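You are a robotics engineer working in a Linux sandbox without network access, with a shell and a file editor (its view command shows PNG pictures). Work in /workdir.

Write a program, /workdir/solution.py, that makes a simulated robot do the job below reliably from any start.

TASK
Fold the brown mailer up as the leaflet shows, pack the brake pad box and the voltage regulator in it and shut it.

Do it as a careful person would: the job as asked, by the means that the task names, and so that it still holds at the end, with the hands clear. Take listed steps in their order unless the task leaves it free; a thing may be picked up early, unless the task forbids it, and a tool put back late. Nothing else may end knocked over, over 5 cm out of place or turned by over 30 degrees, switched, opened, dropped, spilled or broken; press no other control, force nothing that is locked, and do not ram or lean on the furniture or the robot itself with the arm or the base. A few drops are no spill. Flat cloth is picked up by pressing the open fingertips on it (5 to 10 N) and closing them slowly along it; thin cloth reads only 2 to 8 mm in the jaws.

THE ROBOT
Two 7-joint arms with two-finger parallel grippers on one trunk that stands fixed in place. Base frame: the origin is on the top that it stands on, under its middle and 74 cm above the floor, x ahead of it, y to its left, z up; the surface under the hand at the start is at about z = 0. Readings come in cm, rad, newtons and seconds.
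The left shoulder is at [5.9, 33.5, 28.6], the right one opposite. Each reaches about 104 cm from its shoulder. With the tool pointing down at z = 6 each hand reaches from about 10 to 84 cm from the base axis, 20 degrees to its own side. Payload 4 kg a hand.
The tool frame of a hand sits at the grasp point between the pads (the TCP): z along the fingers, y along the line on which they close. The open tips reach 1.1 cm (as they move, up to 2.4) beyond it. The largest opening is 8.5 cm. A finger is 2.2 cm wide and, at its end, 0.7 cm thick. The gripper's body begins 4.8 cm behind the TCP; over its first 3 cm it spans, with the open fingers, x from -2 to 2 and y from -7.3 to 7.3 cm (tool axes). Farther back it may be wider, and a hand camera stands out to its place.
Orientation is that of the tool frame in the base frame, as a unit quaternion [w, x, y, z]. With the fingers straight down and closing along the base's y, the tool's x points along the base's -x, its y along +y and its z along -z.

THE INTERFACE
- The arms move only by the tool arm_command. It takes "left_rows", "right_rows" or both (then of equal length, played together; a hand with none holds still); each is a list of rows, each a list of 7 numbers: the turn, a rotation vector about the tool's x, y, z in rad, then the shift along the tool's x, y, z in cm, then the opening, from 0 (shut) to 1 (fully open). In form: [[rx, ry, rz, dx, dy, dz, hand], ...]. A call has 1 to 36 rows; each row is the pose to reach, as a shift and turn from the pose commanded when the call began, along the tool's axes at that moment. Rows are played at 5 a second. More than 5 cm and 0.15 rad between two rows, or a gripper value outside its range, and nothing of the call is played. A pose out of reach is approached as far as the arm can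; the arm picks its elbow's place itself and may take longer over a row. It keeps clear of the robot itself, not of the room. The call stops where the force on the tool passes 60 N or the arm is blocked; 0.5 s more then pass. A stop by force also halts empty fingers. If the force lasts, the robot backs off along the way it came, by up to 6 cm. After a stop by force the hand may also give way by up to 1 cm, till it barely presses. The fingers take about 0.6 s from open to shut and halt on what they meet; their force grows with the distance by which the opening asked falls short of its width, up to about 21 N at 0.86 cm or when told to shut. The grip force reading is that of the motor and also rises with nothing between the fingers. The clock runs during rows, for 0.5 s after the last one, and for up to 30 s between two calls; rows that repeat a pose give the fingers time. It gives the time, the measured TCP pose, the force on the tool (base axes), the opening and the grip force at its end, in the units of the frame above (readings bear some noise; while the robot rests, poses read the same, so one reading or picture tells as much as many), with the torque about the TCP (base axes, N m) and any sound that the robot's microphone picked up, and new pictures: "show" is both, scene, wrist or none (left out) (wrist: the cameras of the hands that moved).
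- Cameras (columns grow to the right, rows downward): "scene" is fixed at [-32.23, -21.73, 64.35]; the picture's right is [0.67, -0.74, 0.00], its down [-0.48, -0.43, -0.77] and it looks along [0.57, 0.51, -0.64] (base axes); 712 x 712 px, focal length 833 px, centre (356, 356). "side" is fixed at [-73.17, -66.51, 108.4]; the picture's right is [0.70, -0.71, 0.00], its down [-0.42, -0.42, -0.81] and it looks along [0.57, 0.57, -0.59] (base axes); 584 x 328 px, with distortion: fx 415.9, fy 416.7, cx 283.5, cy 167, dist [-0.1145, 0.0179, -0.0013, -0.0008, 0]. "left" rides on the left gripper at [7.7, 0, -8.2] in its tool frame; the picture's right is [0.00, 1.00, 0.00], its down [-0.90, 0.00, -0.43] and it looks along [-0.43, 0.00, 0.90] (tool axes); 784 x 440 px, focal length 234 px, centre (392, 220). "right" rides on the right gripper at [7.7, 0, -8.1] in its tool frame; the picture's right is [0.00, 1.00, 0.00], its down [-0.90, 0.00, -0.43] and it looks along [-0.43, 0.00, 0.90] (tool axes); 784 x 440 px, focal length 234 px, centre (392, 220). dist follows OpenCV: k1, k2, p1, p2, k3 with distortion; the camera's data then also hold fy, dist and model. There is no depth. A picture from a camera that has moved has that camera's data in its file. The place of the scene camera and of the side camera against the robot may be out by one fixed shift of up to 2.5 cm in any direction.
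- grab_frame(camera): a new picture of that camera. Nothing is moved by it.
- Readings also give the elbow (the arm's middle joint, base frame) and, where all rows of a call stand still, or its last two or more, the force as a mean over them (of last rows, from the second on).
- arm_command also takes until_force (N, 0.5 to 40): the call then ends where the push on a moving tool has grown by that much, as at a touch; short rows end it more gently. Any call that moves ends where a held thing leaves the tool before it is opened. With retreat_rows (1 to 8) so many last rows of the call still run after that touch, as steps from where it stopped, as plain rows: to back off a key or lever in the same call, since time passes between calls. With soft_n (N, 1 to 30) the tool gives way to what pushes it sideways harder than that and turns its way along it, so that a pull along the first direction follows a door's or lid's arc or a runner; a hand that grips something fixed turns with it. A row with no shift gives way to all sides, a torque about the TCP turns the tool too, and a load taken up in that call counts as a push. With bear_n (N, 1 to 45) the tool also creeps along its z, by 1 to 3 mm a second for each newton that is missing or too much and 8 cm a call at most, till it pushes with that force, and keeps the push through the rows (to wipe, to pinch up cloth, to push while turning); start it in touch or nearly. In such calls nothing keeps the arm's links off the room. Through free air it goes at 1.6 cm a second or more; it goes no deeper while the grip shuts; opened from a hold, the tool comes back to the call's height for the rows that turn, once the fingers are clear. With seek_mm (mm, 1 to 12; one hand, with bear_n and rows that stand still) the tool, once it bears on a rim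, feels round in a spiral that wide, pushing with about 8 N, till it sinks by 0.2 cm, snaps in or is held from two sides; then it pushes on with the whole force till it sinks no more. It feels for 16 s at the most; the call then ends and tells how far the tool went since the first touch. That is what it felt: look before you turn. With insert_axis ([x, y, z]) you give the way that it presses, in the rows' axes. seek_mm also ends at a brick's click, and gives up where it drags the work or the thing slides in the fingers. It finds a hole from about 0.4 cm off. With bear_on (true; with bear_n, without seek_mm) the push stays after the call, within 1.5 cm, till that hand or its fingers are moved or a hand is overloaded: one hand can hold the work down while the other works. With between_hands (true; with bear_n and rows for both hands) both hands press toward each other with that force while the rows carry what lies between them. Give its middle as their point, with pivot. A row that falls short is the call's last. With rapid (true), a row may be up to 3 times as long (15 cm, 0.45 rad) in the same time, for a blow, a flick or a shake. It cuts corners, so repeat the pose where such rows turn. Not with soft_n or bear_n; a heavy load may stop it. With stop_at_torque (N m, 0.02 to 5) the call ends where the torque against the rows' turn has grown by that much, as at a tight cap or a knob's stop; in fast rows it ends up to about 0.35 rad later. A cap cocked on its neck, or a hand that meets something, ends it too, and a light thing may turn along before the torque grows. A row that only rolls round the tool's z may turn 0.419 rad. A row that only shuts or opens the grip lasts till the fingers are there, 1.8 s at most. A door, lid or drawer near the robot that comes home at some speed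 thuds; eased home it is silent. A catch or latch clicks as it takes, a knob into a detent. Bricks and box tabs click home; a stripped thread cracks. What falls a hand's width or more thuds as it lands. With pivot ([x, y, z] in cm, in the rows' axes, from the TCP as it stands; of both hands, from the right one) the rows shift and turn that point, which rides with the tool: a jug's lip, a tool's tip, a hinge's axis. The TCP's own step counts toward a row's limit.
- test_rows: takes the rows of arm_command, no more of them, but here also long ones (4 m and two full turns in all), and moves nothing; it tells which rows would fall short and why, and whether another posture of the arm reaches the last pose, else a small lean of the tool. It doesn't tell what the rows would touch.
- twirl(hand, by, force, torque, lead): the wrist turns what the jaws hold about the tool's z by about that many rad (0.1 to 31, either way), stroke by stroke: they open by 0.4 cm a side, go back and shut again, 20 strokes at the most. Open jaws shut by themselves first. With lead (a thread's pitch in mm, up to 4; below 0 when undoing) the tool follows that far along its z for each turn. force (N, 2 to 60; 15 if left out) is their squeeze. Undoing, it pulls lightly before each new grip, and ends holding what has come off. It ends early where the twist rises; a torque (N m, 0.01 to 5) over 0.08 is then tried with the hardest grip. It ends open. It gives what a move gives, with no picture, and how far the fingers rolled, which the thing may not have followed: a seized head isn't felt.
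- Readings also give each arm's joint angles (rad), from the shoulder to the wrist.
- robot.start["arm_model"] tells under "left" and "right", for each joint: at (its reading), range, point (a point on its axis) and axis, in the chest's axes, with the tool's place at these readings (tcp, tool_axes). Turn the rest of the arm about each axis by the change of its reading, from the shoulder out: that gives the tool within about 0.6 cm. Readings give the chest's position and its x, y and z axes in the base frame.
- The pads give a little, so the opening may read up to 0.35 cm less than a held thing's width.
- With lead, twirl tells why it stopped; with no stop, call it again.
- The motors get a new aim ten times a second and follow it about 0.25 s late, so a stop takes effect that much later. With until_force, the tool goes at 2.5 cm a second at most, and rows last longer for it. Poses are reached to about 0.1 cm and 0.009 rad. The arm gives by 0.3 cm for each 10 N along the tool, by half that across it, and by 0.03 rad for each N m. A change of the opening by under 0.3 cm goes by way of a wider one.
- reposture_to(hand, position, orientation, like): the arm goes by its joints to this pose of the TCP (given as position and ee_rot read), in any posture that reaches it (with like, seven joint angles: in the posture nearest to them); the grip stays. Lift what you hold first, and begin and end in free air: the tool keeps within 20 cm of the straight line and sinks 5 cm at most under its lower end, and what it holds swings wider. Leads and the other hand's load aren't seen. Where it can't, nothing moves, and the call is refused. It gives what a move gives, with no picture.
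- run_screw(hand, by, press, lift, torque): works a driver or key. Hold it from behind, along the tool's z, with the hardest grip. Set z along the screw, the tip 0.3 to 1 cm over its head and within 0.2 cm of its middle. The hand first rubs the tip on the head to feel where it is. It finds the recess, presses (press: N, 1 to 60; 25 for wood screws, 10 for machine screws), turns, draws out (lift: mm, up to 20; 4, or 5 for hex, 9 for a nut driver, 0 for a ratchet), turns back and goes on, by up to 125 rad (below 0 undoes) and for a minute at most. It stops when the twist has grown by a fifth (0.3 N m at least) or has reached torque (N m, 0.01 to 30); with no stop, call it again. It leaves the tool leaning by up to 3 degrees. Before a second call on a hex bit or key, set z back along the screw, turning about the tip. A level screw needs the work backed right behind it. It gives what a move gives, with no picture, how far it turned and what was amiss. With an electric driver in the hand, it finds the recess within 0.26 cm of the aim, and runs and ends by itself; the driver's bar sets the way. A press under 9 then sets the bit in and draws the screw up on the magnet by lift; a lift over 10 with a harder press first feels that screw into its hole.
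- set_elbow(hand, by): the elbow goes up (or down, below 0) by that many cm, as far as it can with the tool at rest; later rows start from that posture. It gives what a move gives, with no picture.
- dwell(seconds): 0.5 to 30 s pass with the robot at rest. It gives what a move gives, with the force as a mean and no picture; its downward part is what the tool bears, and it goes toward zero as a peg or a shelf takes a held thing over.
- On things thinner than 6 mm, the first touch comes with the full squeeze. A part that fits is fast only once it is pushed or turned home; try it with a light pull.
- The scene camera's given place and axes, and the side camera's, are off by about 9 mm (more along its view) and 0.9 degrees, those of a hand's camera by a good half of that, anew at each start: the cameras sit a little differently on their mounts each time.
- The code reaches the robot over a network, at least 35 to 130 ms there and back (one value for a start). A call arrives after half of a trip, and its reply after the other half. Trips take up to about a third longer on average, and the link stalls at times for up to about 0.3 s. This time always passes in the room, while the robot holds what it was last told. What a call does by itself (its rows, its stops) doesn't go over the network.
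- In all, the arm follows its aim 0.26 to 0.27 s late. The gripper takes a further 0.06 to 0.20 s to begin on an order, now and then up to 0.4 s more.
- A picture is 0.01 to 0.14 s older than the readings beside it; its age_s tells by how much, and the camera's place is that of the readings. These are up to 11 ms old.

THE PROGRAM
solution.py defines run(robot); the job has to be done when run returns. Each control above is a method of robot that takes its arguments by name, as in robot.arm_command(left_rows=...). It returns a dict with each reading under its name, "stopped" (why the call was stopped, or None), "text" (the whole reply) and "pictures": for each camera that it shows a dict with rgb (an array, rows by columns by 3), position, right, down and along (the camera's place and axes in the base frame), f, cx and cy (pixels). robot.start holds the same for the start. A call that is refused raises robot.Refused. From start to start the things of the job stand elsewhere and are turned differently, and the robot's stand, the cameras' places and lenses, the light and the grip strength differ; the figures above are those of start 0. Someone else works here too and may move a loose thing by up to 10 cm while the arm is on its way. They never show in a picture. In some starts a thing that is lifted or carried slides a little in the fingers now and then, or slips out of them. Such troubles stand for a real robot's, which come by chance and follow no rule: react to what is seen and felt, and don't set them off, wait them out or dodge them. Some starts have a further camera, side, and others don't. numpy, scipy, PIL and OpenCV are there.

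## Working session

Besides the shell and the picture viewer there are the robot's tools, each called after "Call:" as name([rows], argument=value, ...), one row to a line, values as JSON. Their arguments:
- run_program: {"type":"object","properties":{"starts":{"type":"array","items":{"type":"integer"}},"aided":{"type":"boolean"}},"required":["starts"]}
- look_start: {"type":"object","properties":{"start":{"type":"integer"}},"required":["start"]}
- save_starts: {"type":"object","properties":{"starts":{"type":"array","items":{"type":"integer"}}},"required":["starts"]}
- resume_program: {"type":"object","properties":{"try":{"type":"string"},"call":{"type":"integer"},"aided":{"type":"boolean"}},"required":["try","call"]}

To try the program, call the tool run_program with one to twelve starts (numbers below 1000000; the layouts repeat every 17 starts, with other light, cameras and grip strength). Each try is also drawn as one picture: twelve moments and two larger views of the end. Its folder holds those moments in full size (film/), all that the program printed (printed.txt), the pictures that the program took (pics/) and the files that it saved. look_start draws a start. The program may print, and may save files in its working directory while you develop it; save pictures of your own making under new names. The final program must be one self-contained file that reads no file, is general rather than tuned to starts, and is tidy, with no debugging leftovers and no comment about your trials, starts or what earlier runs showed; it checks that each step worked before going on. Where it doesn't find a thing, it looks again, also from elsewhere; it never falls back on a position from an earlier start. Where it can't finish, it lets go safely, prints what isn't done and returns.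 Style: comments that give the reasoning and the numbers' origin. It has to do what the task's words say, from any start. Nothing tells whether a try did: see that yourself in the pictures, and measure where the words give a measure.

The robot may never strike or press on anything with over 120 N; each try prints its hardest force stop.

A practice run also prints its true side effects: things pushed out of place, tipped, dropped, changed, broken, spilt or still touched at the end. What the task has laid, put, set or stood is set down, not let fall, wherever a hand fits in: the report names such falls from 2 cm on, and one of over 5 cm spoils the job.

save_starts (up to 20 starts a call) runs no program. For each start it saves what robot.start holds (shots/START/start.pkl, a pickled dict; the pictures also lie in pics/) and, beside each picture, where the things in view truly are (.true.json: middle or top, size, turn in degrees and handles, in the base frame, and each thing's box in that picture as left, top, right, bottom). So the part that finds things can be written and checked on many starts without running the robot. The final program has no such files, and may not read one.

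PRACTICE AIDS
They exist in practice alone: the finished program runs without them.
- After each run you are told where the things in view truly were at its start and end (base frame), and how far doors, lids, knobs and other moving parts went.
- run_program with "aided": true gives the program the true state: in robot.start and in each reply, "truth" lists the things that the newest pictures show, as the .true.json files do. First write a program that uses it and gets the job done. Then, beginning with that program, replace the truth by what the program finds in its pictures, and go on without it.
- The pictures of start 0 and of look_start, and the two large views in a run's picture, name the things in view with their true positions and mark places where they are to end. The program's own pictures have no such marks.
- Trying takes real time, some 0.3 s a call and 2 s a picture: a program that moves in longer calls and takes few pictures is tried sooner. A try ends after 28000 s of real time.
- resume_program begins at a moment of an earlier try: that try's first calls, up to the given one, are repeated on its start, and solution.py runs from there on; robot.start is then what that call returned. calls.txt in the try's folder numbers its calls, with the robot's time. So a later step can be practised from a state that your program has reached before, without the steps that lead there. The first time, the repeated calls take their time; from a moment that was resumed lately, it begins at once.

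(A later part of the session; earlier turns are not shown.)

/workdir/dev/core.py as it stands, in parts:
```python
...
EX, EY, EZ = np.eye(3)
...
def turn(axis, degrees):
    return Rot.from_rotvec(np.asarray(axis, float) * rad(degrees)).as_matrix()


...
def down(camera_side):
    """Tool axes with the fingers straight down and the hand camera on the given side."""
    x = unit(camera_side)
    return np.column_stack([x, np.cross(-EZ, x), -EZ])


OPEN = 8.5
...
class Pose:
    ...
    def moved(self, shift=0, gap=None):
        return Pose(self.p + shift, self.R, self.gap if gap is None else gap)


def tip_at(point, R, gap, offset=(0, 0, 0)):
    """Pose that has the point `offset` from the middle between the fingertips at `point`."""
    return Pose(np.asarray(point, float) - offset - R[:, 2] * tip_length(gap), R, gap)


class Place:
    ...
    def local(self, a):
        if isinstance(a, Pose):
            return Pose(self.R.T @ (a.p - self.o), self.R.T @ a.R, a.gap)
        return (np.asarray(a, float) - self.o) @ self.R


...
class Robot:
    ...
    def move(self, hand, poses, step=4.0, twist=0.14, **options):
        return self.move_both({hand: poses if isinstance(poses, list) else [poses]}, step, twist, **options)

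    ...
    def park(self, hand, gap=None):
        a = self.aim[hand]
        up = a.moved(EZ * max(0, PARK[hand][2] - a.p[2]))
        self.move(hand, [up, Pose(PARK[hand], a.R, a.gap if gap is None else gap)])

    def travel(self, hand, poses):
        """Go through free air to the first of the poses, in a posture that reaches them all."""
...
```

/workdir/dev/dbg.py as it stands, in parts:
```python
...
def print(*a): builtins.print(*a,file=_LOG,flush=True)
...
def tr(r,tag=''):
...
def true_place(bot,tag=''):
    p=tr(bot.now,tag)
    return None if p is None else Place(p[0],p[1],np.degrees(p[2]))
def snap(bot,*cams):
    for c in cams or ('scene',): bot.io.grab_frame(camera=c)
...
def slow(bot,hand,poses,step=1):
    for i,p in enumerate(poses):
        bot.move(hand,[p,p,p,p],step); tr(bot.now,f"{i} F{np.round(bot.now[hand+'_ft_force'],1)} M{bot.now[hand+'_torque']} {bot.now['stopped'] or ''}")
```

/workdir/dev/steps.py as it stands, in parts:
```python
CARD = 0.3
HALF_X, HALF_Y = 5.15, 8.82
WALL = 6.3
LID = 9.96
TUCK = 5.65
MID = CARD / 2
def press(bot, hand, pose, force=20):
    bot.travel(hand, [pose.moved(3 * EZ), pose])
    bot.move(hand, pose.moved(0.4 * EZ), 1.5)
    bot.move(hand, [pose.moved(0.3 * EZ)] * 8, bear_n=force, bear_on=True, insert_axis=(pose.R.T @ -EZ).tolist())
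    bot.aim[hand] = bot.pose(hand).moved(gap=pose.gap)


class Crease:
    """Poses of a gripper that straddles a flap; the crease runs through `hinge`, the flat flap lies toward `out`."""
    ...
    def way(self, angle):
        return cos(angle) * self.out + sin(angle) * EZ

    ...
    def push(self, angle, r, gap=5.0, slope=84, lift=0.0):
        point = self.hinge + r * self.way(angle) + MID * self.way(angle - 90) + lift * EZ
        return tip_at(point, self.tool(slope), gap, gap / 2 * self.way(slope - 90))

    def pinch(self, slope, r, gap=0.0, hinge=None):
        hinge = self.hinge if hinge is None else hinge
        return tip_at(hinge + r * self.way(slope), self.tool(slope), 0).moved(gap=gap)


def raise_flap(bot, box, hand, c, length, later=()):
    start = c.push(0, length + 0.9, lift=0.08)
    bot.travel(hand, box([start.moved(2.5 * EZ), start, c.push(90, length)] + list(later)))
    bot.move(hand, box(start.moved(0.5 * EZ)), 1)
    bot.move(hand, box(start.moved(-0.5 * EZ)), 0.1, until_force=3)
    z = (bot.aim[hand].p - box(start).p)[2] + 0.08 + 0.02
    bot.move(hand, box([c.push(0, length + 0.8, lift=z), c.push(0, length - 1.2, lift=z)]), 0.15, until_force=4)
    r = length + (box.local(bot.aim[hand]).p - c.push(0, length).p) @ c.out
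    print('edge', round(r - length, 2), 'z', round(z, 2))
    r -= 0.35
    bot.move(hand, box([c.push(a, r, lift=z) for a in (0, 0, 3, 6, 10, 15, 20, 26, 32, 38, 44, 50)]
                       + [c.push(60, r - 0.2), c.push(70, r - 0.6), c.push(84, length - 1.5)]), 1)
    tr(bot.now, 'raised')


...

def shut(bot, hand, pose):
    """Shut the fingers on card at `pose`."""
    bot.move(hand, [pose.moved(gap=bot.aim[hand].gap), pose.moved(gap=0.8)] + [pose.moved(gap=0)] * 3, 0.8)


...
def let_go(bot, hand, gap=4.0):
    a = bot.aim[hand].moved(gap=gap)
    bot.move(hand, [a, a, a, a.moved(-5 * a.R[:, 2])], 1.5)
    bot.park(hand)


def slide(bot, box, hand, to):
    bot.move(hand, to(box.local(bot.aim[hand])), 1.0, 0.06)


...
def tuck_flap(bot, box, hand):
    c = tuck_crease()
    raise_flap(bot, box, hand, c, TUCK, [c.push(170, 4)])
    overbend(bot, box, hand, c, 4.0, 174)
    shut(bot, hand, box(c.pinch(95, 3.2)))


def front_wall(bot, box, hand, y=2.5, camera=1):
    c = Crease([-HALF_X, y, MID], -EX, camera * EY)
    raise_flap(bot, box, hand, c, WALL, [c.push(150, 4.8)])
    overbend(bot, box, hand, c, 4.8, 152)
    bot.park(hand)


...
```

Call:
resume_program(try="014_start7", call=22, aided=true)

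```text
start 7: the program ran to its end; ended at 135 s after 29 calls; force stops 0; side effects: returns right dust is still touched; picture: runs/015_start7/film.png
truly, at the start (base frame, cm): brown mailer middle [9.0, 14.6, 0.2], turned -91.0 degrees; brake pad box middle [27.0, -3.2, 0.9], turned -22.0 degrees; brown mailer inside top [9.4, 14.6, 0.3], turned -91.0 degrees; voltage regulator middle [26.6, 44.3, 0.9], turned 151.0 degrees; mailer leaflet middle [50.0, 21.8, 13.3], turned -89.0 degrees; brown mailer tuck flap middle [33.2, 14.2, 0.2], turned to -0.0 degrees (shut 90.0, open 0.0); brown mailer right lid wing middle [25.3, 4.3, 0.2], turned to 0.0 degrees (shut 90.0, open 0.0); brown mailer lid middle [25.5, 14.3, 0.2], turned to -0.0 degrees (shut 90.0, open 0.0); brown mailer left lid wing middle [25.6, 24.3, 0.2], turned to 0.0 degrees (shut 90.0, open 0.0); brown mailer back wall middle [17.3, 14.5, 0.2], turned to -0.0 degrees (shut 90.0, open 0.0); brown mailer right back ear middle [17.0, 3.7, 0.2], turned to 0.0 degrees (shut 90.0, open 0.0); red plug middle [23.2, -11.4, 0.7], turned -90.0 degrees; brown mailer left back ear middle [17.4, 25.2, 0.2], turned to 0.0 degrees (shut 90.0, open 0.0); red plug middle [23.2, -16.6, 0.7], turned -90.0 degrees; blue plug middle [23.2, -19.9, 0.7], turned -90.0 degrees
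truly, at the end (base frame, cm): brown mailer middle [8.9, 14.5, 0.2], turned -90.0 degrees; brake pad box middle [35.0, -18.1, 0.9], turned -90.0 degrees; brown mailer inside top [9.3, 14.5, 0.3], turned -90.0 degrees; voltage regulator middle [32.0, 46.0, 0.9], turned 180.0 degrees; brown mailer right lid wing middle [25.2, 4.4, 0.1], turned to -0.0 degrees (shut 90.0, open 0.0); brown mailer tuck flap middle [33.1, 14.4, 0.2], turned to 0.3 degrees (shut 90.0, open 0.0); brown mailer lid middle [25.3, 14.4, 0.2], turned to 0.0 degrees (shut 90.0, open 0.0); brown mailer right back ear middle [17.0, 3.7, 0.2], turned to 0.7 degrees (shut 90.0, open 0.0); brown mailer left lid wing middle [25.4, 24.4, 0.2], turned to -0.0 degrees (shut 90.0, open 0.0); brown mailer back wall middle [17.2, 14.5, 0.2], turned to -0.0 degrees (shut 90.0, open 0.0); red plug middle [23.2, -11.4, 0.7], turned -90.0 degrees; brown mailer left back ear middle [17.1, 25.2, 0.2], turned to -0.0 degrees (shut 90.0, open 0.0); brown mailer right outer wall middle [8.8, 2.5, 0.2], turned to 0.5 degrees (shut 90.0, open 0.0); brown mailer right wall top middle [8.8, -1.0, 0.2], turned to -0.0 degrees (shut 90.0, open 0.0); brown mailer right inner wall middle [8.8, -4.4, 0.2], turned to -0.0 degrees (shut 90.0, open 0.0); red plug middle [23.2, -16.6, 0.7], turned -90.0 degrees
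truly, parts that move: brown mailer tuck flap turns from 90 (shut) to 0 (open) degrees: -0 at the start, -0 to 5.4 on the way, 0.3 at the end; brown mailer right lid wing turns from 90 (shut) to 0 (open) degrees: 0 at the start, 0 to 0.1 on the way, -0 at the end; brown mailer lid turns from 90 (shut) to 0 (open) degrees: -0 at the start, -0 to -0 on the way, 0 at the end; brown mailer left lid wing turns from 90 (shut) to 0 (open) degrees: 0 at the start, 0 to 0 on the way, -0 at the end; brown mailer back wall turns from 90 (shut) to 0 (open) degrees: -0 at the start, -0 to -0 on the way, -0 at the end; brown mailer right back ear turns from 90 (shut) to 0 (open) degrees: 0 at the start, 0 to 0.7 on the way, 0.7 at the end; brown mailer left back ear turns from 90 (shut) to 0 (open) degrees: 0 at the start, 0 to 0 on the way, -0 at the end; brown mailer right inner wall turns from 90 (shut) to 0 (open) degrees: -0 at the start, -0 to -0 on the way, -0 at the end
```

```bash
cd /workdir/dev; ./L | head -9 | cut -c1-200;  ./L | grep ^TR | cut -c1-260
```

```text
015_start7
TR 85.8 ([9.0, 14.6, 0.2], -0.7, 0)
 go l 87.1 [34.8 17.2 3. ] err [0.1 0.09 0.04] 0.003 F [0.2, 0.3, 1.5] w 4.97 other [0. 0. 0.] [-1. -3. 19.] q [ 0.3 0.6 -0.2 2.1 0.1 0.5 -2.1] 
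 go l 89.2 [34.8 17.1 2.4] err [ 0.06 -0.02 0.45] 0.003 F [0.2, -0.3, 0.0] w 4.97 other [0. 0. 0.] [-1. -3. 19.] q [ 0.3 0.6 -0.2 2.2 0.1 0.5 -2.1] stopped in row 8 (left hand): the force on the tool 
z 0.03000000000000018
 go l 90.9 [34.2 17.2 2.4] err [ 0.04 -0.01 0. ] 0.003 F [0.6, -0.8, -0.9] w 4.97 other [0. 0. 0.] [-1. -4. 19.] q [ 0.4 0.6 -0.2 2.2 0.1 0.4 -2.1] 
TR 0 F[ 0.6 -0.8 -0.9] M[0.01, -0.02, 0.02] 90.9 ([9.0, 14.6, 0.2], -0.7, 0)
 go l 92.6 [33.7 17.2 2.4] err [0.22 0.07 0.05] 0.007 F [4.2, 1.0, -0.9] w 5.08 other [-0. 0. 0.] [-0. -2. 18.] q [ 0.4 0.6 -0.1 2.2 0.1 0.4 -2.1] 
TR 1 F[ 4.2 1. -0.9] M[0.02, -0.09, 0.05] 92.6 ([8.9, 14.5, 0.2], -0.7, 0) T=1
TR 85.8 ([9.0, 14.6, 0.2], -0.7, 0)
TR 0 F[ 0.6 -0.8 -0.9] M[0.01, -0.02, 0.02] 90.9 ([9.0, 14.6, 0.2], -0.7, 0)
TR 1 F[ 4.2 1. -0.9] M[0.02, -0.09, 0.05] 92.6 ([8.9, 14.5, 0.2], -0.7, 0) T=1
TR 2 F[ 2.5 2.1 -1.2] M[0.03, -0.04, 0.09] 94.1 ([8.9, 14.5, 0.2], -0.7, 0) T=3
TR 3 F[ 2.1 1.7 -0.4] M[-0.01, -0.06, 0.05] 95.6 ([8.9, 14.5, 0.2], -0.5, 0) T=5
TR 4 F[ 0.5 0.1 -0.9] M[0.0, 0.02, -0.01] 97.1 ([8.9, 14.5, 0.2], -0.5, 0) rBe=1
TR 5 F[0.1 0.8 0.5] M[0.01, 0.0, -0.05] 98.7 ([8.9, 14.5, 0.2], -0.5, 0) rBe=1
TR 6 F[ 0. -0.6 0.8] M[-0.01, 0.02, 0.0] 100.4 ([8.9, 14.5, 0.2], -0.5, 0) rBe=1
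TR 7 F[-0.7 0.2 -0.1] M[0.01, 0.0, -0.02] 102.1 ([8.9, 14.5, 0.2], -0.5, 0) rBe=1
TR 8 F[ 0.3 -0.5 -0.1] M[0.01, 0.01, 0.02] 103.8 ([8.9, 14.5, 0.2], -0.5, 0) rBe=1
TR 9 F[-0.2 0.2 0. ] M[0.02, -0.02, 0.01] 105.5 ([8.9, 14.5, 0.2], -0.5, 0) rBe=1
TR 10 F[-0.2 -0.1 0.6] M[0.01, -0.03, 0.04] 107.2 ([8.9, 14.5, 0.2], -0.5, 0) rBe=1
TR 11 F[ 0. -0.3 -0.3] M[-0.04, 0.03, -0.02] 108.8 ([8.9, 14.5, 0.2], -0.5, 0) rBe=1
TR 12 F[-0.6 -0.3 0.5] M[0.0, 0.03, 0.01] 110.8 ([8.9, 14.5, 0.2], -0.5, 0) rBe=1
TR 13 F[ 0.7 -0.4 -0.5] M[-0.05, 0.0, -0.01] 112.7 ([8.9, 14.5, 0.2], -0.5, 0) rBe=1
TR 14 F[-0.2 0.7 0.4] M[-0.01, 0.0, -0.02] 114.5 ([8.9, 14.5, 0.2], -0.5, 0) rBe=1
TR 15 F[0.4 0.3 0.1] M[0.01, -0.04, 0.0] 116.4 ([8.9, 14.5, 0.2], -0.5, 0) rBe=1
TR 16 F[-0.1 -0.6 -0.2] M[-0.02, -0.03, 0.0] 118.5 ([8.9, 14.5, 0.2], -0.2, 0) rBe=1
TR 17 F[-0.1 0.5 0.3] M[-0.01, 0.0, 0.03] 120.6 ([8.9, 14.5, 0.2], -0.2, 0) rBe=1
TR 18 F[-0.6 -0.4 -0.3] M[0.04, -0.01, 0.02] 122.7 ([8.9, 14.5, 0.2], -0.2, 0) rBe=1
TR 19 F[-0.4 0. 0.4] M[0.01, -0.01, 0.03] 124.4 ([8.9, 14.5, 0.2], -0.2, 0) rBe=1
TR 20 F[-0.7 0.8 -0.7] M[-0.02, 0.01, 0.01] 126.4 ([8.9, 14.5, 0.2], -0.2, 0) rBe=1
TR 21 F[ 0.1 -0.3 0. ] M[-0.01, -0.01, 0.01] 128.5 ([8.9, 14.5, 0.2], -0.2, 0) rBe=1
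TR 22 F[-0.3 0.1 0.4] M[0.03, -0.01, -0.02] 130.6 ([8.9, 14.5, 0.2], -0.5, 0) rBe=1
TR 23 F[-0.2 -0.5 0.2] M[0.0, 0.03, -0.01] 132.7 ([8.9, 14.5, 0.2], -0.5, 0) rBe=1
TR 24 F[ 0.3 -0.6 -0.5] M[0.01, 0.01, 0.02] 134.7 ([8.9, 14.5, 0.2], -0.5, 0) rBe=1
```

```bash
cd /workdir/dev; cat > m2.py <<'E'
def run(robot):
    bot=Robot(robot)
    box=Place(9.0,14.6,-1.0); c=Crease([HALF_X + WALL + LID, 0, MID], EX, EY); tr(bot.now)
    press(bot,'right',box(tip_at([12.6,0,CARD+.5],turn(EY,-30)@down(-EX),8.5)),25)
    hand='left'; length=TUCK
    def P(a,r,lift=0): return c.push(a,r,gap=0,slope=90,lift=lift).moved(0.7*EX)
    start = P(0, length + 0.9, lift=0.08)
    bot.travel(hand, box([start.moved(2.5 * EZ), start, P(90, length)]))
    bot.move(hand, box(start.moved(0.5 * EZ)), 1)
    bot.move(hand, box(start.moved(-0.5 * EZ)), 0.1, until_force=3)
    z = (bot.aim[hand].p - box(start).p)[2] + 0.08 
    print('z',z)
    r=TUCK-.6
    slow(bot,'left',box([P(0, r+.9, lift=z)]+[P(a, r, lift=z) for a in (0, 3, 6, 10, 15, 20, 26, 32,38,44,50)]+[P(60,r-.2),P(70,r-.6),P(84,4.2)]+[P(a,4.2) for a in (100,120,140,160,150,130,110,90,70)]),.4)
    snap(bot,'scene','left')
E
./B m2.py
```

```text
(no output)
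```

Call:
resume_program(try="012_start7", call=14, aided=true)

```text
start 7: the program ran to its end; ended at 131 s after 36 calls; force stops 0; side effects: returns lid is still touched; picture: runs/016_start7/film.png
truly, at the start (base frame, cm): brown mailer middle [9.0, 14.6, 0.2], turned -91.0 degrees; brake pad box middle [27.0, -3.2, 0.9], turned -22.0 degrees; brown mailer inside top [9.4, 14.6, 0.3], turned -91.0 degrees; voltage regulator middle [26.6, 44.3, 0.9], turned 151.0 degrees; mailer leaflet middle [50.0, 21.8, 13.3], turned -89.0 degrees; brown mailer tuck flap middle [33.2, 14.2, 0.2], turned to -0.0 degrees (shut 90.0, open 0.0); brown mailer right lid wing middle [25.3, 4.3, 0.2], turned to 0.0 degrees (shut 90.0, open 0.0); brown mailer lid middle [25.5, 14.3, 0.2], turned to -0.0 degrees (shut 90.0, open 0.0); brown mailer left lid wing middle [25.6, 24.3, 0.2], turned to 0.0 degrees (shut 90.0, open 0.0); brown mailer back wall middle [17.3, 14.5, 0.2], turned to -0.0 degrees (shut 90.0, open 0.0); brown mailer right back ear middle [17.0, 3.7, 0.2], turned to 0.0 degrees (shut 90.0, open 0.0); red plug middle [23.2, -11.4, 0.7], turned -90.0 degrees; brown mailer left back ear middle [17.4, 25.2, 0.2], turned to 0.0 degrees (shut 90.0, open 0.0); red plug middle [23.2, -16.6, 0.7], turned -90.0 degrees; blue plug middle [23.2, -19.9, 0.7], turned -90.0 degrees
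truly, at the end (base frame, cm): brown mailer middle [8.9, 14.7, 0.2], turned -91.0 degrees; brake pad box middle [35.0, -18.1, 0.9], turned -90.0 degrees; brown mailer inside top [9.3, 14.7, 0.3], turned -91.0 degrees; voltage regulator middle [32.0, 46.0, 0.9], turned 180.0 degrees; brown mailer tuck flap middle [30.6, 14.3, 2.9], turned to 83.2 degrees (shut 90.0, open 0.0); brown mailer back wall middle [17.2, 14.6, 0.2], turned to -0.1 degrees (shut 90.0, open 0.0); brown mailer lid middle [25.3, 14.4, 0.1], turned to 0.1 degrees (shut 90.0, open 0.0); brown mailer left lid wing middle [25.5, 24.4, 0.2], turned to 0.5 degrees (shut 90.0, open 0.0); brown mailer right lid wing middle [25.1, 4.4, 0.2], turned to 0.6 degrees (shut 90.0, open 0.0); brown mailer left back ear middle [17.3, 25.3, 0.2], turned to 0.3 degrees (shut 90.0, open 0.0); brown mailer right back ear middle [16.8, 3.8, 0.2], turned to 0.6 degrees (shut 90.0, open 0.0); brown mailer left outer wall middle [9.1, 26.7, 0.2], turned to -0.0 degrees (shut 90.0, open 0.0); brown mailer right outer wall middle [8.7, 2.7, 0.2], turned to 0.0 degrees (shut 90.0, open 0.0); mailer leaflet middle [51.7, 22.1, 13.3], turned -93.0 degrees; brown mailer right wall top middle [8.6, -0.7, 0.2], turned to -0.0 degrees (shut 90.0, open 0.0); brown mailer front wall middle [0.6, 14.9, 0.2], turned to -0.0 degrees (shut 90.0, open 0.0)
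truly, parts that move: brown mailer tuck flap turns from 90 (shut) to 0 (open) degrees: -0 at the start, -0 to 157.1 on the way, 83.2 at the end; brown mailer right lid wing turns from 90 (shut) to 0 (open) degrees: 0 at the start, 0 to 0.6 on the way, 0.6 at the end; brown mailer lid turns from 90 (shut) to 0 (open) degrees: -0 at the start, -0 to 9 on the way, 0.1 at the end; brown mailer left lid wing turns from 90 (shut) to 0 (open) degrees: 0 at the start, 0 to 0.5 on the way, 0.5 at the end; brown mailer back wall turns from 90 (shut) to 0 (open) degrees: -0 at the start, -0.1 to -0 on the way, -0.1 at the end; brown mailer right back ear turns from 90 (shut) to 0 (open) degrees: 0 at the start, 0 to 0.6 on the way, 0.6 at the end; brown mailer left back ear turns from 90 (shut) to 0 (open) degrees: 0 at the start, 0 to 0.3 on the way, 0.3 at the end; brown mailer right inner wall turns from 90 (shut) to 0 (open) degrees: -0 at the start, -0 to -0 on the way, -0 at the end
```

```bash
cd /workdir/dev; ./L | head -14 | cut -c1-200;  ./L | grep ^TR | cut -c1-260
```

```text
016_start7
TR 52.1 ([9.0, 14.6, 0.2], -1.0, 0)
 go r 53.7 [ 30. -12. 24.] err [ 0.03 0.05 -0.04] 0.003 F [0.1, -0.2, -0.1] w 8.51 other [ 0. -0. 0.] [0. 0. 2.] q [ 0.9 0.1 0.2 2. -0. 1.1 0.9] 
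travel right room 0.72 [ 1.3 -0. 0.1 2.3 0.7 0.8 1.5] [1.6 0.9 0.1 1.8 0.8 0.7 0.9]
 go r 56.7 [ 30. -12. 24.] err [-0.01 0.01 -0.01] 0.003 F [-0.2, 0.6, -0.7] w 8.51 other [ 0. -0. 0.] [ 0. 1. -0.] q [ 1.1 -0. -0.1 2.3 0.7 0.8 1.5] 
 go r 59.8 [20.9 14.5 4.6] err [-0.13 0.11 -0.12] 0.003 F [0.1, -0.9, -0.5] w 8.51 other [ 0. -0. 0.] [-0. 0. -0.] q [ 1.5 0.8 -0.1 1.7 0.9 0.8 0.8] 
 go r 60.9 [21. 14.4 2.1] err [ 0.01 0.03 -0.04] 0.002 F [-0.4, -0.1, 0.0] w 8.51 other [ 0. -0. 0.] [-1. -0. 0.] q [ 1.5 0.9 -0.1 1.8 0.9 0.8 0.8] 
 go r 63.1 [21.1 14.5 1.7] err [ 0.08 0.07 -0.38] 0.003 F [-1.5, -6.8, 24.8] w 8.53 other [ 0. -0. 0.] [ 2. -0. -0.] q [ 1.5 0.9 -0.1 1.7 1. 0.8 0.8] 
 go l 65.2 [34. 47.9 24. ] err [ 0.05 -0.11 -0.04] 0.004 F [1.1, 0.5, -1.3] w 0.0 other [0. 0. 0.] [-1. -6. 24.] q [-1.4 0.9 -1.9 2. -2.3 -1.6 2.5] 
travel left room 0.81 [-0.4 0.1 0.1 2. -0. 1.1 -1. ] [ 0.6 0.4 -0.1 2.2 0.1 0.5 -2.2]
 go l 80.8 [34. 48. 24.] err [-0.01 -0.05 0.02] 0.004 F [0.2, -0.3, 1.6] w 0.0 other [0. 0. 0.] [-1. -5. 25.] q [-0.5 0.1 0. 2. -0. 1.1 -1. ] 
 go l 84.3 [37.7 14.1 5. ] err [ 0.02 -0.03 0.03] 0.004 F [-0.2, 0.6, -0.1] w 0.0 other [0. 0. 0.] [-1. -5. 25.] q [ 0.4 0.6 -0.2 2.1 0.2 0.5 -2.3] 
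 go l 85.3 [37.6 14.1 3.1] err [-0.03 0.04 0.09] 0.002 F [0.0, -0.3, 0.4] w 0.0 other [0. 0. 0.] [-1. -6. 25.] q [ 0.4 0.6 -0.2 2.1 0.3 0.4 -2.3] 
 go l 87.6 [37.8 14. 2.4] err [ 0.1 -0.08 0.42] 0.002 F [0.5, -0.6, -0.1] w 0.0 other [0. 0. 0.] [-1. -5. 24.] q [ 0.4 0.6 -0.2 2.1 0.3 0.4 -2.3] stopped in row 8 (left hand): the force on the tool ch
TR 52.1 ([9.0, 14.6, 0.2], -1.0, 0)
TR 0 F[ 0.2 -0.3 0.4] M[-0.04, 0.01, 0.0] 89.2 ([9.0, 14.7, 0.2], -0.9, 0)
TR 1 F[ 6.2 2. -0.4] M[0.03, -0.17, -0.02] 91.1 ([9.0, 14.7, 0.2], -0.9, 0)
TR 2 F[ 7.3 0.7 -0.6] M[0.05, -0.13, -0.02] 92.6 ([9.0, 14.7, 0.2], -1.0, 0) L=1 T=2
TR 3 F[ 7.1 0.9 -0.1] M[0.03, -0.14, -0.03] 94.1 ([9.0, 14.7, 0.2], -1.0, 0) L=2 T=2
TR 4 F[ 7.4 0.9 -0.8] M[0.04, -0.16, -0.04] 95.6 ([9.0, 14.7, 0.2], -1.2, 0) L=2 T=3
TR 5 F[ 6.5 2.5 -0.2] M[0.02, -0.15, 0.0] 97.3 ([9.0, 14.7, 0.2], -1.2, 0) L=4 T=4
TR 6 F[ 8.3 0.9 -1. ] M[0.02, -0.14, -0.03] 99.0 ([9.0, 14.7, 0.2], -1.2, 0) L=5 T=5
TR 7 F[9.7 2.4 0.4] M[0.07, -0.19, -0.05] 100.6 ([9.0, 14.7, 0.2], -1.2, 0) L=6 T=7
TR 8 F[11.6 2.9 1. ] M[0.06, -0.28, -0.02] 102.3 ([9.0, 14.7, 0.2], -1.0, 0) L=7 T=9
TR 9 F[12.5 0.7 1.4] M[0.03, -0.3, -0.01] 104.0 ([9.0, 14.7, 0.2], -1.0, 0) L=8 T=12
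TR 10 F[14.5 1.7 2.3] M[0.08, -0.32, -0.01] 105.7 ([8.9, 14.7, 0.2], -1.2, 0) L=9 T=15
TR 11 F[6. 0. 1.4] M[0.01, -0.13, 0.01] 107.4 ([8.9, 14.7, 0.2], -1.2, 0) L=1 T=42 rBe=1
TR 12 F[7.7 2.1 3.7] M[0.0, -0.16, 0.0] 109.2 ([8.9, 14.7, 0.2], -1.2, 0) T=52 rBe=1
TR 13 F[ 9.9 2.8 11. ] M[0.08, -0.22, -0.04] 111.1 ([8.9, 14.7, 0.2], -1.2, 0) T=59 rBe=1
TR 14 F[10.2 5.4 21. ] M[0.12, -0.18, 0.0] 113.0 ([8.9, 14.7, 0.2], -1.2, 0) T=70 rBe=1
TR 15 F[ 5.3 5. 29.8] M[0.15, -0.02, -0.06] 114.9 ([8.9, 14.7, 0.2], -1.2, 0) T=86 rBe=1
TR 16 F[-8.5 -0.7 27.3] M[0.1, 0.32, 0.06] 117.0 ([8.9, 14.7, 0.2], -1.2, 0) T=114 rBe=1 rW=1
TR 17 F[ 2. -2.1 1. ] M[0.0, -0.05, 0.0] 119.0 ([8.9, 14.7, 0.2], -1.2, 0) T=136 rBe=1 rW=1
TR 18 F[2.2 0.7 1.7] M[-0.01, -0.03, -0.03] 121.1 ([8.9, 14.7, 0.2], -1.2, 0) T=157 rBe=1 rW=1
TR 19 F[ 1.5 -0.5 1.3] M[0.01, -0.05, 0.02] 122.8 ([8.9, 14.7, 0.2], -1.2, 0) T=146 rBe=1 rW=1
TR 20 F[ 0.7 -1. 0.7] M[0.01, 0.0, 0.02] 124.8 ([8.9, 14.7, 0.2], -1.2, 0) T=127 rBe=1 rW=1
TR 21 F[ 0.7 -0.8 0.4] M[-0.02, 0.01, 0.0] 126.9 ([8.9, 14.7, 0.2], -1.2, 0) T=110 rBe=1 rW=1
TR 22 F[ 0.5 -0.2 -0.8] M[-0.01, 0.0, 0.0] 129.0 ([8.9, 14.7, 0.2], -1.2, 0) T=95 rBe=1 rW=1
TR 23 F[ 0.1 -0.1 0.4] M[-0.04, 0.0, 0.01] 131.1 ([8.9, 14.7, 0.2], -1.2, 0) T=83 rBe=1 rW=1
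```

```bash
cd /workdir/dev
cat > m2.py <<'E'
def run(robot):
    bot=Robot(robot)
    box=Place(8.9,14.7,-1.2); c=Crease([HALF_X + WALL + LID, 0, MID], EX, EY); tr(bot.now)
    h='left'
    def fw(a,r=4): return box(c.push(a,r,gap=3.6,slope=64))
    def bw(a,r=3.5): return box(c.push(a,r,gap=0,slope=80).moved(c.way(a+90)*.4))
    bot.move(h,[bot.aim[h].moved(3*EZ),bw(110,7.5),bw(110)],1)
    last=110
    for lo in (60,30,5):
        bot.move(h,[bw(a) for a in np.linspace(last,lo,8)]+[bw(lo)]*3,1); tr(bot.now,f"back {lo} {bot.now['left_ft_force']}")
        bot.move(h,[bw(a) for a in np.linspace(lo,110,8)],1); tr(bot.now,'rest')
    bot.move(h,[bw(110,7.5),fw(20,5.5).moved(5*EZ),fw(20,5.5),fw(25)],1)
    for hi,n in ((120,3),(157,3),(157,3),(157,30),(176,3)):
        bot.move(h,[fw(a) for a in np.linspace(30,hi,10)]+[fw(hi)]*n,1); tr(bot.now,f"fw {hi} {bot.now['left_ft_force']}")
        bot.move(h,[fw(a) for a in np.linspace(hi,30,10)],1); tr(bot.now,'rest')
    bot.now=robot.dwell(seconds=30); tr(bot.now,'rest')
E
./B m2.py; tail -2 ../runs/016_start7/calls.txt
```

```text
49 131.2 s grab_frame
50 131.4 s grab_frame
```

Call:
resume_program(try="016_start7", call=48, aided=true)

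```text
start 7: the program ran to its end; ended at 225 s after 20 calls; force stops 0; side effects: returns lid is still touched; returns flap is still touched; picture: runs/017_start7/film.png
truly, at the start (base frame, cm): brown mailer middle [9.0, 14.6, 0.2], turned -91.0 degrees; brake pad box middle [27.0, -3.2, 0.9], turned -22.0 degrees; brown mailer inside top [9.4, 14.6, 0.3], turned -91.0 degrees; voltage regulator middle [26.6, 44.3, 0.9], turned 151.0 degrees; mailer leaflet middle [50.0, 21.8, 13.3], turned -89.0 degrees; brown mailer tuck flap middle [33.2, 14.2, 0.2], turned to -0.0 degrees (shut 90.0, open 0.0); brown mailer right lid wing middle [25.3, 4.3, 0.2], turned to 0.0 degrees (shut 90.0, open 0.0); brown mailer lid middle [25.5, 14.3, 0.2], turned to -0.0 degrees (shut 90.0, open 0.0); brown mailer left lid wing middle [25.6, 24.3, 0.2], turned to 0.0 degrees (shut 90.0, open 0.0); brown mailer back wall middle [17.3, 14.5, 0.2], turned to -0.0 degrees (shut 90.0, open 0.0); brown mailer right back ear middle [17.0, 3.7, 0.2], turned to 0.0 degrees (shut 90.0, open 0.0); red plug middle [23.2, -11.4, 0.7], turned -90.0 degrees; brown mailer left back ear middle [17.4, 25.2, 0.2], turned to 0.0 degrees (shut 90.0, open 0.0); red plug middle [23.2, -16.6, 0.7], turned -90.0 degrees; blue plug middle [23.2, -19.9, 0.7], turned -90.0 degrees
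truly, at the end (base frame, cm): brown mailer middle [8.9, 14.8, 0.2], turned -91.0 degrees; brake pad box middle [35.0, -18.1, 0.9], turned -90.0 degrees; brown mailer inside top [9.3, 14.8, 0.3], turned -91.0 degrees; voltage regulator middle [32.0, 46.0, 0.9], turned 180.0 degrees; brown mailer tuck flap middle [31.0, 14.4, 2.9], turned to 76.3 degrees (shut 90.0, open 0.0); brown mailer back wall middle [17.2, 14.6, 0.2], turned to -0.1 degrees (shut 90.0, open 0.0); brown mailer lid middle [25.4, 14.5, 0.1], turned to 0.1 degrees (shut 90.0, open 0.0); brown mailer left lid wing middle [25.5, 24.5, 0.2], turned to 0.5 degrees (shut 90.0, open 0.0); brown mailer right lid wing middle [25.2, 4.5, 0.2], turned to 0.6 degrees (shut 90.0, open 0.0); brown mailer left back ear middle [17.3, 25.4, 0.2], turned to 0.3 degrees (shut 90.0, open 0.0); brown mailer right back ear middle [16.9, 3.9, 0.2], turned to 0.6 degrees (shut 90.0, open 0.0); brown mailer left outer wall middle [9.1, 26.8, 0.2], turned to -0.0 degrees (shut 90.0, open 0.0); brown mailer right outer wall middle [8.7, 2.8, 0.2], turned to 0.0 degrees (shut 90.0, open 0.0); mailer leaflet middle [51.7, 22.1, 13.3], turned -93.0 degrees; brown mailer right wall top middle [8.6, -0.7, 0.2], turned to -0.0 degrees (shut 90.0, open 0.0); brown mailer front wall middle [0.7, 14.9, 0.2], turned to 0.0 degrees (shut 90.0, open 0.0)
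truly, parts that move: brown mailer tuck flap turns from 90 (shut) to 0 (open) degrees: -0 at the start, -0 to 172 on the way, 76.3 at the end; brown mailer right lid wing turns from 90 (shut) to 0 (open) degrees: 0 at the start, 0 to 0.6 on the way, 0.6 at the end; brown mailer lid turns from 90 (shut) to 0 (open) degrees: -0 at the start, -0 to 9 on the way, 0.1 at the end; brown mailer left lid wing turns from 90 (shut) to 0 (open) degrees: 0 at the start, 0 to 0.5 on the way, 0.5 at the end; brown mailer back wall turns from 90 (shut) to 0 (open) degrees: -0 at the start, -0.1 to -0 on the way, -0.1 at the end; brown mailer right back ear turns from 90 (shut) to 0 (open) degrees: 0 at the start, 0 to 0.6 on the way, 0.6 at the end; brown mailer left back ear turns from 90 (shut) to 0 (open) degrees: 0 at the start, 0 to 0.3 on the way, 0.3 at the end; brown mailer right inner wall turns from 90 (shut) to 0 (open) degrees: -0 at the start, -0 to -0 on the way, -0 at the end
```

```bash
cd /workdir/dev; ./L | grep -E "^TR|reach|stopped" | cut -c1-260
```

```text
TR 131.1 ([8.9, 14.7, 0.2], -1.2, 0) T=83 rBe=1 rW=1
TR back 60 [-0.3, -0.4, 0.8] 137.2 ([8.9, 14.7, 0.2], -1.2, 0) T=52 rBe=1 rW=1
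TR rest 139.6 ([8.9, 14.7, 0.2], -1.2, 0) T=65 rBe=1 rW=1
TR back 30 [-0.9, 0.1, 0.4] 142.5 ([8.9, 14.7, 0.2], -1.2, 0) T=28 rBe=1 rW=1
TR rest 144.8 ([8.9, 14.7, 0.2], -1.2, 0) T=56 rBe=1 rW=1
TR back 5 [1.1, 0.0, 0.6] 147.7 ([8.9, 14.7, 0.2], -1.2, 0) T=6 rBe=1 rW=1
TR rest 150.0 ([8.9, 14.7, 0.2], -1.2, 0) T=33 rBe=1 rW=1
TR fw 120 [3.1, -1.1, 1.4] 158.4 ([8.9, 14.7, 0.2], -1.2, 0) T=117 rBe=1 rW=1
TR rest 161.1 ([8.9, 14.7, 0.2], -1.1, 0) T=52 rBe=1 rW=1
TR fw 157 [2.2, 1.3, 1.7] 164.3 ([8.9, 14.8, 0.2], -1.2, 0) T=155 rBe=1 rW=1
TR rest 167.0 ([8.9, 14.8, 0.2], -1.2, 0) T=76 rBe=1 rW=1
TR fw 157 [2.1, -1.1, 3.2] 170.3 ([8.9, 14.8, 0.2], -1.2, 0) T=156 rBe=1 rW=1
TR rest 173.0 ([8.9, 14.8, 0.2], -1.2, 0) T=75 rBe=1 rW=1
TR fw 157 [1.8, -0.2, 2.1] 182.3 ([8.9, 14.8, 0.2], -1.2, 0) T=157 rBe=1 rW=1
TR rest 185.0 ([8.9, 14.8, 0.2], -1.2, 0) T=76 rBe=1 rW=1
TR fw 176 [3.9, 0.6, 6.1] 190.1 ([8.9, 14.8, 0.2], -1.2, 0) T=172 rBe=1 rW=1
TR rest 194.6 ([8.9, 14.8, 0.2], -1.2, 0) T=76 rBe=1 rW=1
TR rest 225.2 ([8.9, 14.8, 0.2], -1.0, 0) T=76 rBe=1 rW=1
```

```bash
cd /workdir/dev
python3 - <<'E'
s=open('steps.py').read()
a=s.index('def raise_flap'); b=s.index('def shut(')
s=s[:a]+'''def raise_flap(bot, box, hand, c, length, later=(), lean=64):
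    start = c.push(0, length + 0.9, lift=0.08)
    bot.travel(hand, box([start.moved(2.5 * EZ), start, c.push(70, length, slope=lean)] + list(later)))
    bot.move(hand, box(start.moved(0.5 * EZ)), 1)
    bot.move(hand, box(start.moved(-0.5 * EZ)), 0.1, until_force=3)
    z = (bot.aim[hand].p - box(start).p)[2] + 0.08
    bot.move(hand, box([c.push(0, length + 0.8, lift=z), c.push(0, length - 1.2, lift=z)]), 0.15, until_force=4)
    r = length + (box.local(bot.aim[hand]).p - c.push(0, length).p) @ c.out
    print('edge', round(r - length, 2), 'z', round(z, 2))
    r -= 0.55
    bot.move(hand, box([c.push(a, r, lift=z) for a in (0, 0, 3, 6, 10, 15, 20, 25)]), 1); tr(bot.now, 25)
    bot.move(hand, box([c.push(35, r, slope=78), c.push(45, r, slope=70), c.push(55, r - 0.5, slope=64),
                        c.push(66, length - 1.6, slope=lean)]), 0.6)
    tr(bot.now, 'raised')


def overbend(bot, box, hand, c, r, peak, lean=64, gap=3.6, back=60):
    bot.move(hand, box([c.push(a, r, gap, lean) for a in [*np.linspace(70, peak, 10), peak, peak]]), 1)
    tr(bot.now, peak)
    bot.move(hand, box([c.push(a, r, gap, lean) for a in np.linspace(peak, back, 7)]), 1.5)
    tr(bot.now, 'rest')


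'''+s[b:]
s=s.replace('''    overbend(bot, box, hand, c, 4.0, 174)
    shut(bot, hand, box(c.pinch(95, 3.2)))''','''    overbend(bot, box, hand, c, 4.0, 176)
    bot.park('right')
    shut(bot, hand, box(c.pinch(90, 3.2)))''').replace("[c.push(170, 4)]","[c.push(170, 4, slope=64), c.pinch(90,3.2)]")
s=s.replace('''    raise_flap(bot, box, hand, c, WALL, [c.push(150, 4.8)])
    overbend(bot, box, hand, c, 4.8, 152)''','''    raise_flap(bot, box, hand, c, WALL, [c.push(150, 4.8, slope=64)])
    for peak in (70,100,130,150,160): overbend(bot, box, hand, c, 4.8, peak, back=max(15,peak-105),gap=4.5)''')
open('steps.py','w').write(s)
E
cat > m2.py <<'E'
def run(robot):
    bot=Robot(robot)
    box=true_place(bot)
    press(bot,'right',box(tip_at([14.5,0,CARD+.6],turn(EY,-33)@down(-EX),OPEN)),25)
    tuck_flap(bot,box,'left'); box=true_place(bot)
    slide(bot,box,'left',Place(15.5,13,8)); box=true_place(bot)
    let_go(bot,'left')
    press(bot,'left',box(tip_at([2.5,0,CARD+.6],turn(EY,33)@down(EX),OPEN)),25)
    front_wall(bot,box,'right'); snap(bot)
    bot.park('left'); box=true_place(bot)
E
./B m2.py
```

```text
(no output)
```

Call:
resume_program(try="012_start7", call=14, aided=true)

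```text
start 7: the program ran to its end; ended at 190 s after 46 calls; force stops 0; side effects: none; picture: runs/018_start7/film.png
truly, at the start (base frame, cm): brown mailer middle [9.0, 14.6, 0.2], turned -91.0 degrees; brake pad box middle [27.0, -3.2, 0.9], turned -22.0 degrees; brown mailer inside top [9.4, 14.6, 0.3], turned -91.0 degrees; voltage regulator middle [26.6, 44.3, 0.9], turned 151.0 degrees; mailer leaflet middle [50.0, 21.8, 13.3], turned -89.0 degrees; brown mailer tuck flap middle [33.2, 14.2, 0.2], turned to -0.0 degrees (shut 90.0, open 0.0); brown mailer right lid wing middle [25.3, 4.3, 0.2], turned to 0.0 degrees (shut 90.0, open 0.0); brown mailer lid middle [25.5, 14.3, 0.2], turned to -0.0 degrees (shut 90.0, open 0.0); brown mailer left lid wing middle [25.6, 24.3, 0.2], turned to 0.0 degrees (shut 90.0, open 0.0); brown mailer back wall middle [17.3, 14.5, 0.2], turned to -0.0 degrees (shut 90.0, open 0.0); brown mailer right back ear middle [17.0, 3.7, 0.2], turned to 0.0 degrees (shut 90.0, open 0.0); red plug middle [23.2, -11.4, 0.7], turned -90.0 degrees; brown mailer left back ear middle [17.4, 25.2, 0.2], turned to 0.0 degrees (shut 90.0, open 0.0); red plug middle [23.2, -16.6, 0.7], turned -90.0 degrees; blue plug middle [23.2, -19.9, 0.7], turned -90.0 degrees
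truly, at the end (base frame, cm): brown mailer middle [9.0, 14.7, 0.2], turned -91.0 degrees; brake pad box middle [35.0, -18.1, 0.9], turned -90.0 degrees; brown mailer inside top [9.4, 14.7, 0.3], turned -91.0 degrees; voltage regulator middle [32.0, 46.0, 0.9], turned 180.0 degrees; red plug middle [23.2, -11.4, 0.7], turned -90.0 degrees; red plug middle [23.2, -16.6, 0.7], turned -90.0 degrees; blue plug middle [23.2, -19.9, 0.7], turned -90.0 degrees; blue plug middle [23.2, -25.1, 0.7], turned -90.0 degrees; brown mailer right lid wing middle [25.2, 4.4, 0.2], turned to 0.2 degrees (shut 90.0, open 0.0); red lead middle [11.4, -14.0, 0.3]; brown mailer right back ear middle [17.0, 3.8, 0.2], turned to 0.2 degrees (shut 90.0, open 0.0); blue lead middle [11.5, -22.5, 0.3]; brown mailer right inner wall middle [8.7, -4.2, 0.2], turned to -0.0 degrees (shut 90.0, open 0.0); brown mailer right wall top middle [8.7, -0.8, 0.2], turned to -0.0 degrees (shut 90.0, open 0.0); brown mailer left lid wing middle [25.6, 24.4, 0.2], turned to 0.2 degrees (shut 90.0, open 0.0); mailer leaflet middle [51.7, 22.1, 13.3], turned -93.0 degrees
truly, parts that move: brown mailer tuck flap turns from 90 (shut) to 0 (open) degrees: -0 at the start, -0 to 0.7 on the way, 0.7 at the end; brown mailer right lid wing turns from 90 (shut) to 0 (open) degrees: 0 at the start, 0 to 0.2 on the way, 0.2 at the end; brown mailer lid turns from 90 (shut) to 0 (open) degrees: -0 at the start, -0 to 0.1 on the way, -0 at the end; brown mailer left lid wing turns from 90 (shut) to 0 (open) degrees: 0 at the start, 0 to 0.2 on the way, 0.2 at the end; brown mailer back wall turns from 90 (shut) to 0 (open) degrees: -0 at the start, -0 to -0 on the way, 0 at the end; brown mailer right back ear turns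 from 90 (shut) to 0 (open) degrees: 0 at the start, 0 to 0.2 on the way, 0.2 at the end; brown mailer left back ear turns from 90 (shut) to 0 (open) degrees: 0 at the start, 0 to 0.1 on the way, 0.1 at the end; brown mailer right inner wall turns from 90 (shut) to 0 (open) degrees: -0 at the start, -0 to -0 on the way, -0 at the end
```

```bash
cd /workdir/dev; ./L | grep -E "^[^ ]|reach|limit|blocked" | cut -c1-420
```

```text
018_start7
TR 52.1 ([9.0, 14.6, 0.2], -1.0, 0)
travel right room 0.63 [ 1.3 -0. 0.1 2.3 0.8 0.8 1.3] [1.6 0.9 0.1 1.8 0.9 0.7 0.8]
travel left room 0.71 [-0.4 0.2 0.1 1.9 0. 1.2 -1.1] [ 0.7 0.5 0. 2.3 -0.1 0.4 -2.1]
edge 0.03 z 0.03
TR 25 93.3 ([9.0, 14.7, 0.2], -1.0, 0) T=1
TR raised 95.6 ([9.0, 14.7, 0.2], -1.0, 0) T=1
TR 176 98.7 ([9.0, 14.7, 0.2], -1.0, 0) T=1
TR rest 100.8 ([9.0, 14.7, 0.2], -1.0, 0) T=1
TR 108.1 ([9.0, 14.7, 0.2], -0.9, 0) T=1
TR 110.2 ([9.0, 14.7, 0.2], -1.0, 0) T=1
travel left room 0.45 [-0.2 0.5 0.2 1.6 0.1 1.6 0.4] [ 0.6 0.8 -0.2 2.4 -0.5 0.5 -0.2]
travel right room 0.76 [0.8 0.1 0. 2. 0.1 1. 0.7] [ 1.9 0.8 0.1 1.6 0.4 0.9 -0.5]
edge -0.09 z 0.03
TR 25 150.0 ([9.0, 14.7, 0.2], -1.2, 0)
TR raised 153.0 ([9.0, 14.7, 0.2], -1.2, 0)
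TR 70 156.1 ([9.0, 14.7, 0.2], -1.2, 0)
TR rest 158.2 ([9.0, 14.7, 0.2], -1.2, 0)
TR 100 162.1 ([9.0, 14.7, 0.2], -1.2, 0)
TR rest 164.1 ([9.0, 14.7, 0.2], -1.2, 0)
TR 130 168.0 ([9.0, 14.7, 0.2], -1.2, 0)
TR rest 170.1 ([9.0, 14.7, 0.2], -1.2, 0)
TR 150 173.8 ([9.0, 14.7, 0.2], -1.2, 0)
TR rest 175.9 ([9.0, 14.7, 0.2], -1.2, 0)
TR 160 179.4 ([9.0, 14.7, 0.2], -1.2, 0)
TR rest 181.4 ([9.0, 14.7, 0.2], -1.2, 0)
TR 190.1 ([9.0, 14.7, 0.2], -1.0, 0)
```

```bash
cd /workdir/dev; ./L | sed -n 8,18p | cut -c1-220; cat ../runs/018_start7/calls.txt | sed -n 20,28p; cd ../runs/018_start7; ls film; python3 -c "
from PIL import Image
import glob
f=sorted(glob.glob('film/*'))[3:7]
ims=[Image.open(x) for x in f]; print(ims[0].size)
w,h=ims[0].size
c=Image.new('RGB',(2*w,2*h))
for i,m in enumerate(ims): c.paste(m,(i%2*w,i//2*h))
c.thumbnail((1200,1200));c.save('/tmp/v.png')"
```

```text
 go r 63.5 [22.9 14.4 1.7] err [ 0.04 0.09 -0.41] 0.005 F [-1.6, -7.1, 24.1] w 8.53 other [ 0. -0. 0.] [0. 0. 0.] q [ 1.5 0.9 -0.1 1.7 1. 0.8 0.7] 
 go l 65.1 [34. 48. 24.1] err [0.01 0.01 0.06] 0.004 F [-0.4, 0.3, 0.4] w 4.95 other [0. 0. 0.] [-3. -6. 24.] q [-1.4 0.9 -1.9 2. -2.3 -1.6 2.5] 
travel left room 0.71 [-0.4 0.2 0.1 1.9 0. 1.2 -1.1] [ 0.7 0.5 0. 2.3 -0.1 0.4 -2.1]
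 go l 81.6 [34. 48. 24.] err [ 0.01 -0.03 0.05] 0.003 F [-0.7, 0.1, 0.4] w 4.95 other [ 0. 0. -0.] [-2. -5. 24.] q [-0.3 0.2 0.1 1.9 0. 1.2 -1.1] 
 go l 85.1 [34.6 14.1 4.8] err [-0.12 -0.05 -0.09] 0.003 F [-0.5, 1.0, -0.2] w 4.95 other [ 0. 0.1 -0. ] [-1. -6. 23.] q [ 0.4 0.6 -0.2 2.1 0.1 0.6 -2.2] 
 go l 86.1 [34.6 14.1 2.9] err [-0.08 -0.08 -0.05] 0.003 F [0.3, 0.2, -0.2] w 4.95 other [ 0. 0.1 -0. ] [-2. -7. 25.] q [ 0.4 0.6 -0.2 2.1 0.1 0.5 -2.2] 
 go l 88.4 [34.7 14.1 2.4] err [ 0.02 -0.07 0.44] 0.004 F [0.6, 0.8, 1.3] w 4.95 other [ 0. 0.1 -0. ] [-3. -4. 24.] q [ 0.4 0.7 -0.2 2.1 0.1 0.5 -2.2] stopped in row 8 (left hand): the force on the tool changed by as muc
 go l 91.0 [33.8 14.2 2.4] err [1.22 0.02 0.02] 0.004 F [1.3, 0.9, 0.9] w 4.99 other [ 0. 0.1 -0. ] [-2. -5. 23.] q [ 0.4 0.6 -0.2 2.1 0.1 0.5 -2.2] stopped in row 10 (left hand): the force on the tool changed by as much
edge 0.03 z 0.03
 go l 93.3 [32.8 14.1 4.6] err [-0.07 -0.05 0.02] 0.004 F [0.3, -0.5, 0.0] w 4.96 other [ 0. 0.1 -0. ] [-2. -4. 24.] q [ 0.4 0.6 -0.2 2.1 0.1 0.5 -2.2] 
TR 25 93.3 ([9.0, 14.7, 0.2], -1.0, 0) T=1
20 65.1 s arm_command
21 81.6 s reposture_to
22 85.1 s arm_command
23 86.1 s arm_command
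24 88.4 s arm_command
25 91.0 s arm_command
26 93.3 s arm_command
27 95.6 s arm_command
28 98.7 s arm_command
00_50s.png
01_63s.png
02_82s.png
03_96s.png
04_101s.png
05_117s.png
06_125s.png
07_141s.png
08_150s.png
09_168s.png
10_179s.png
11_190s.png
(640, 400)
```

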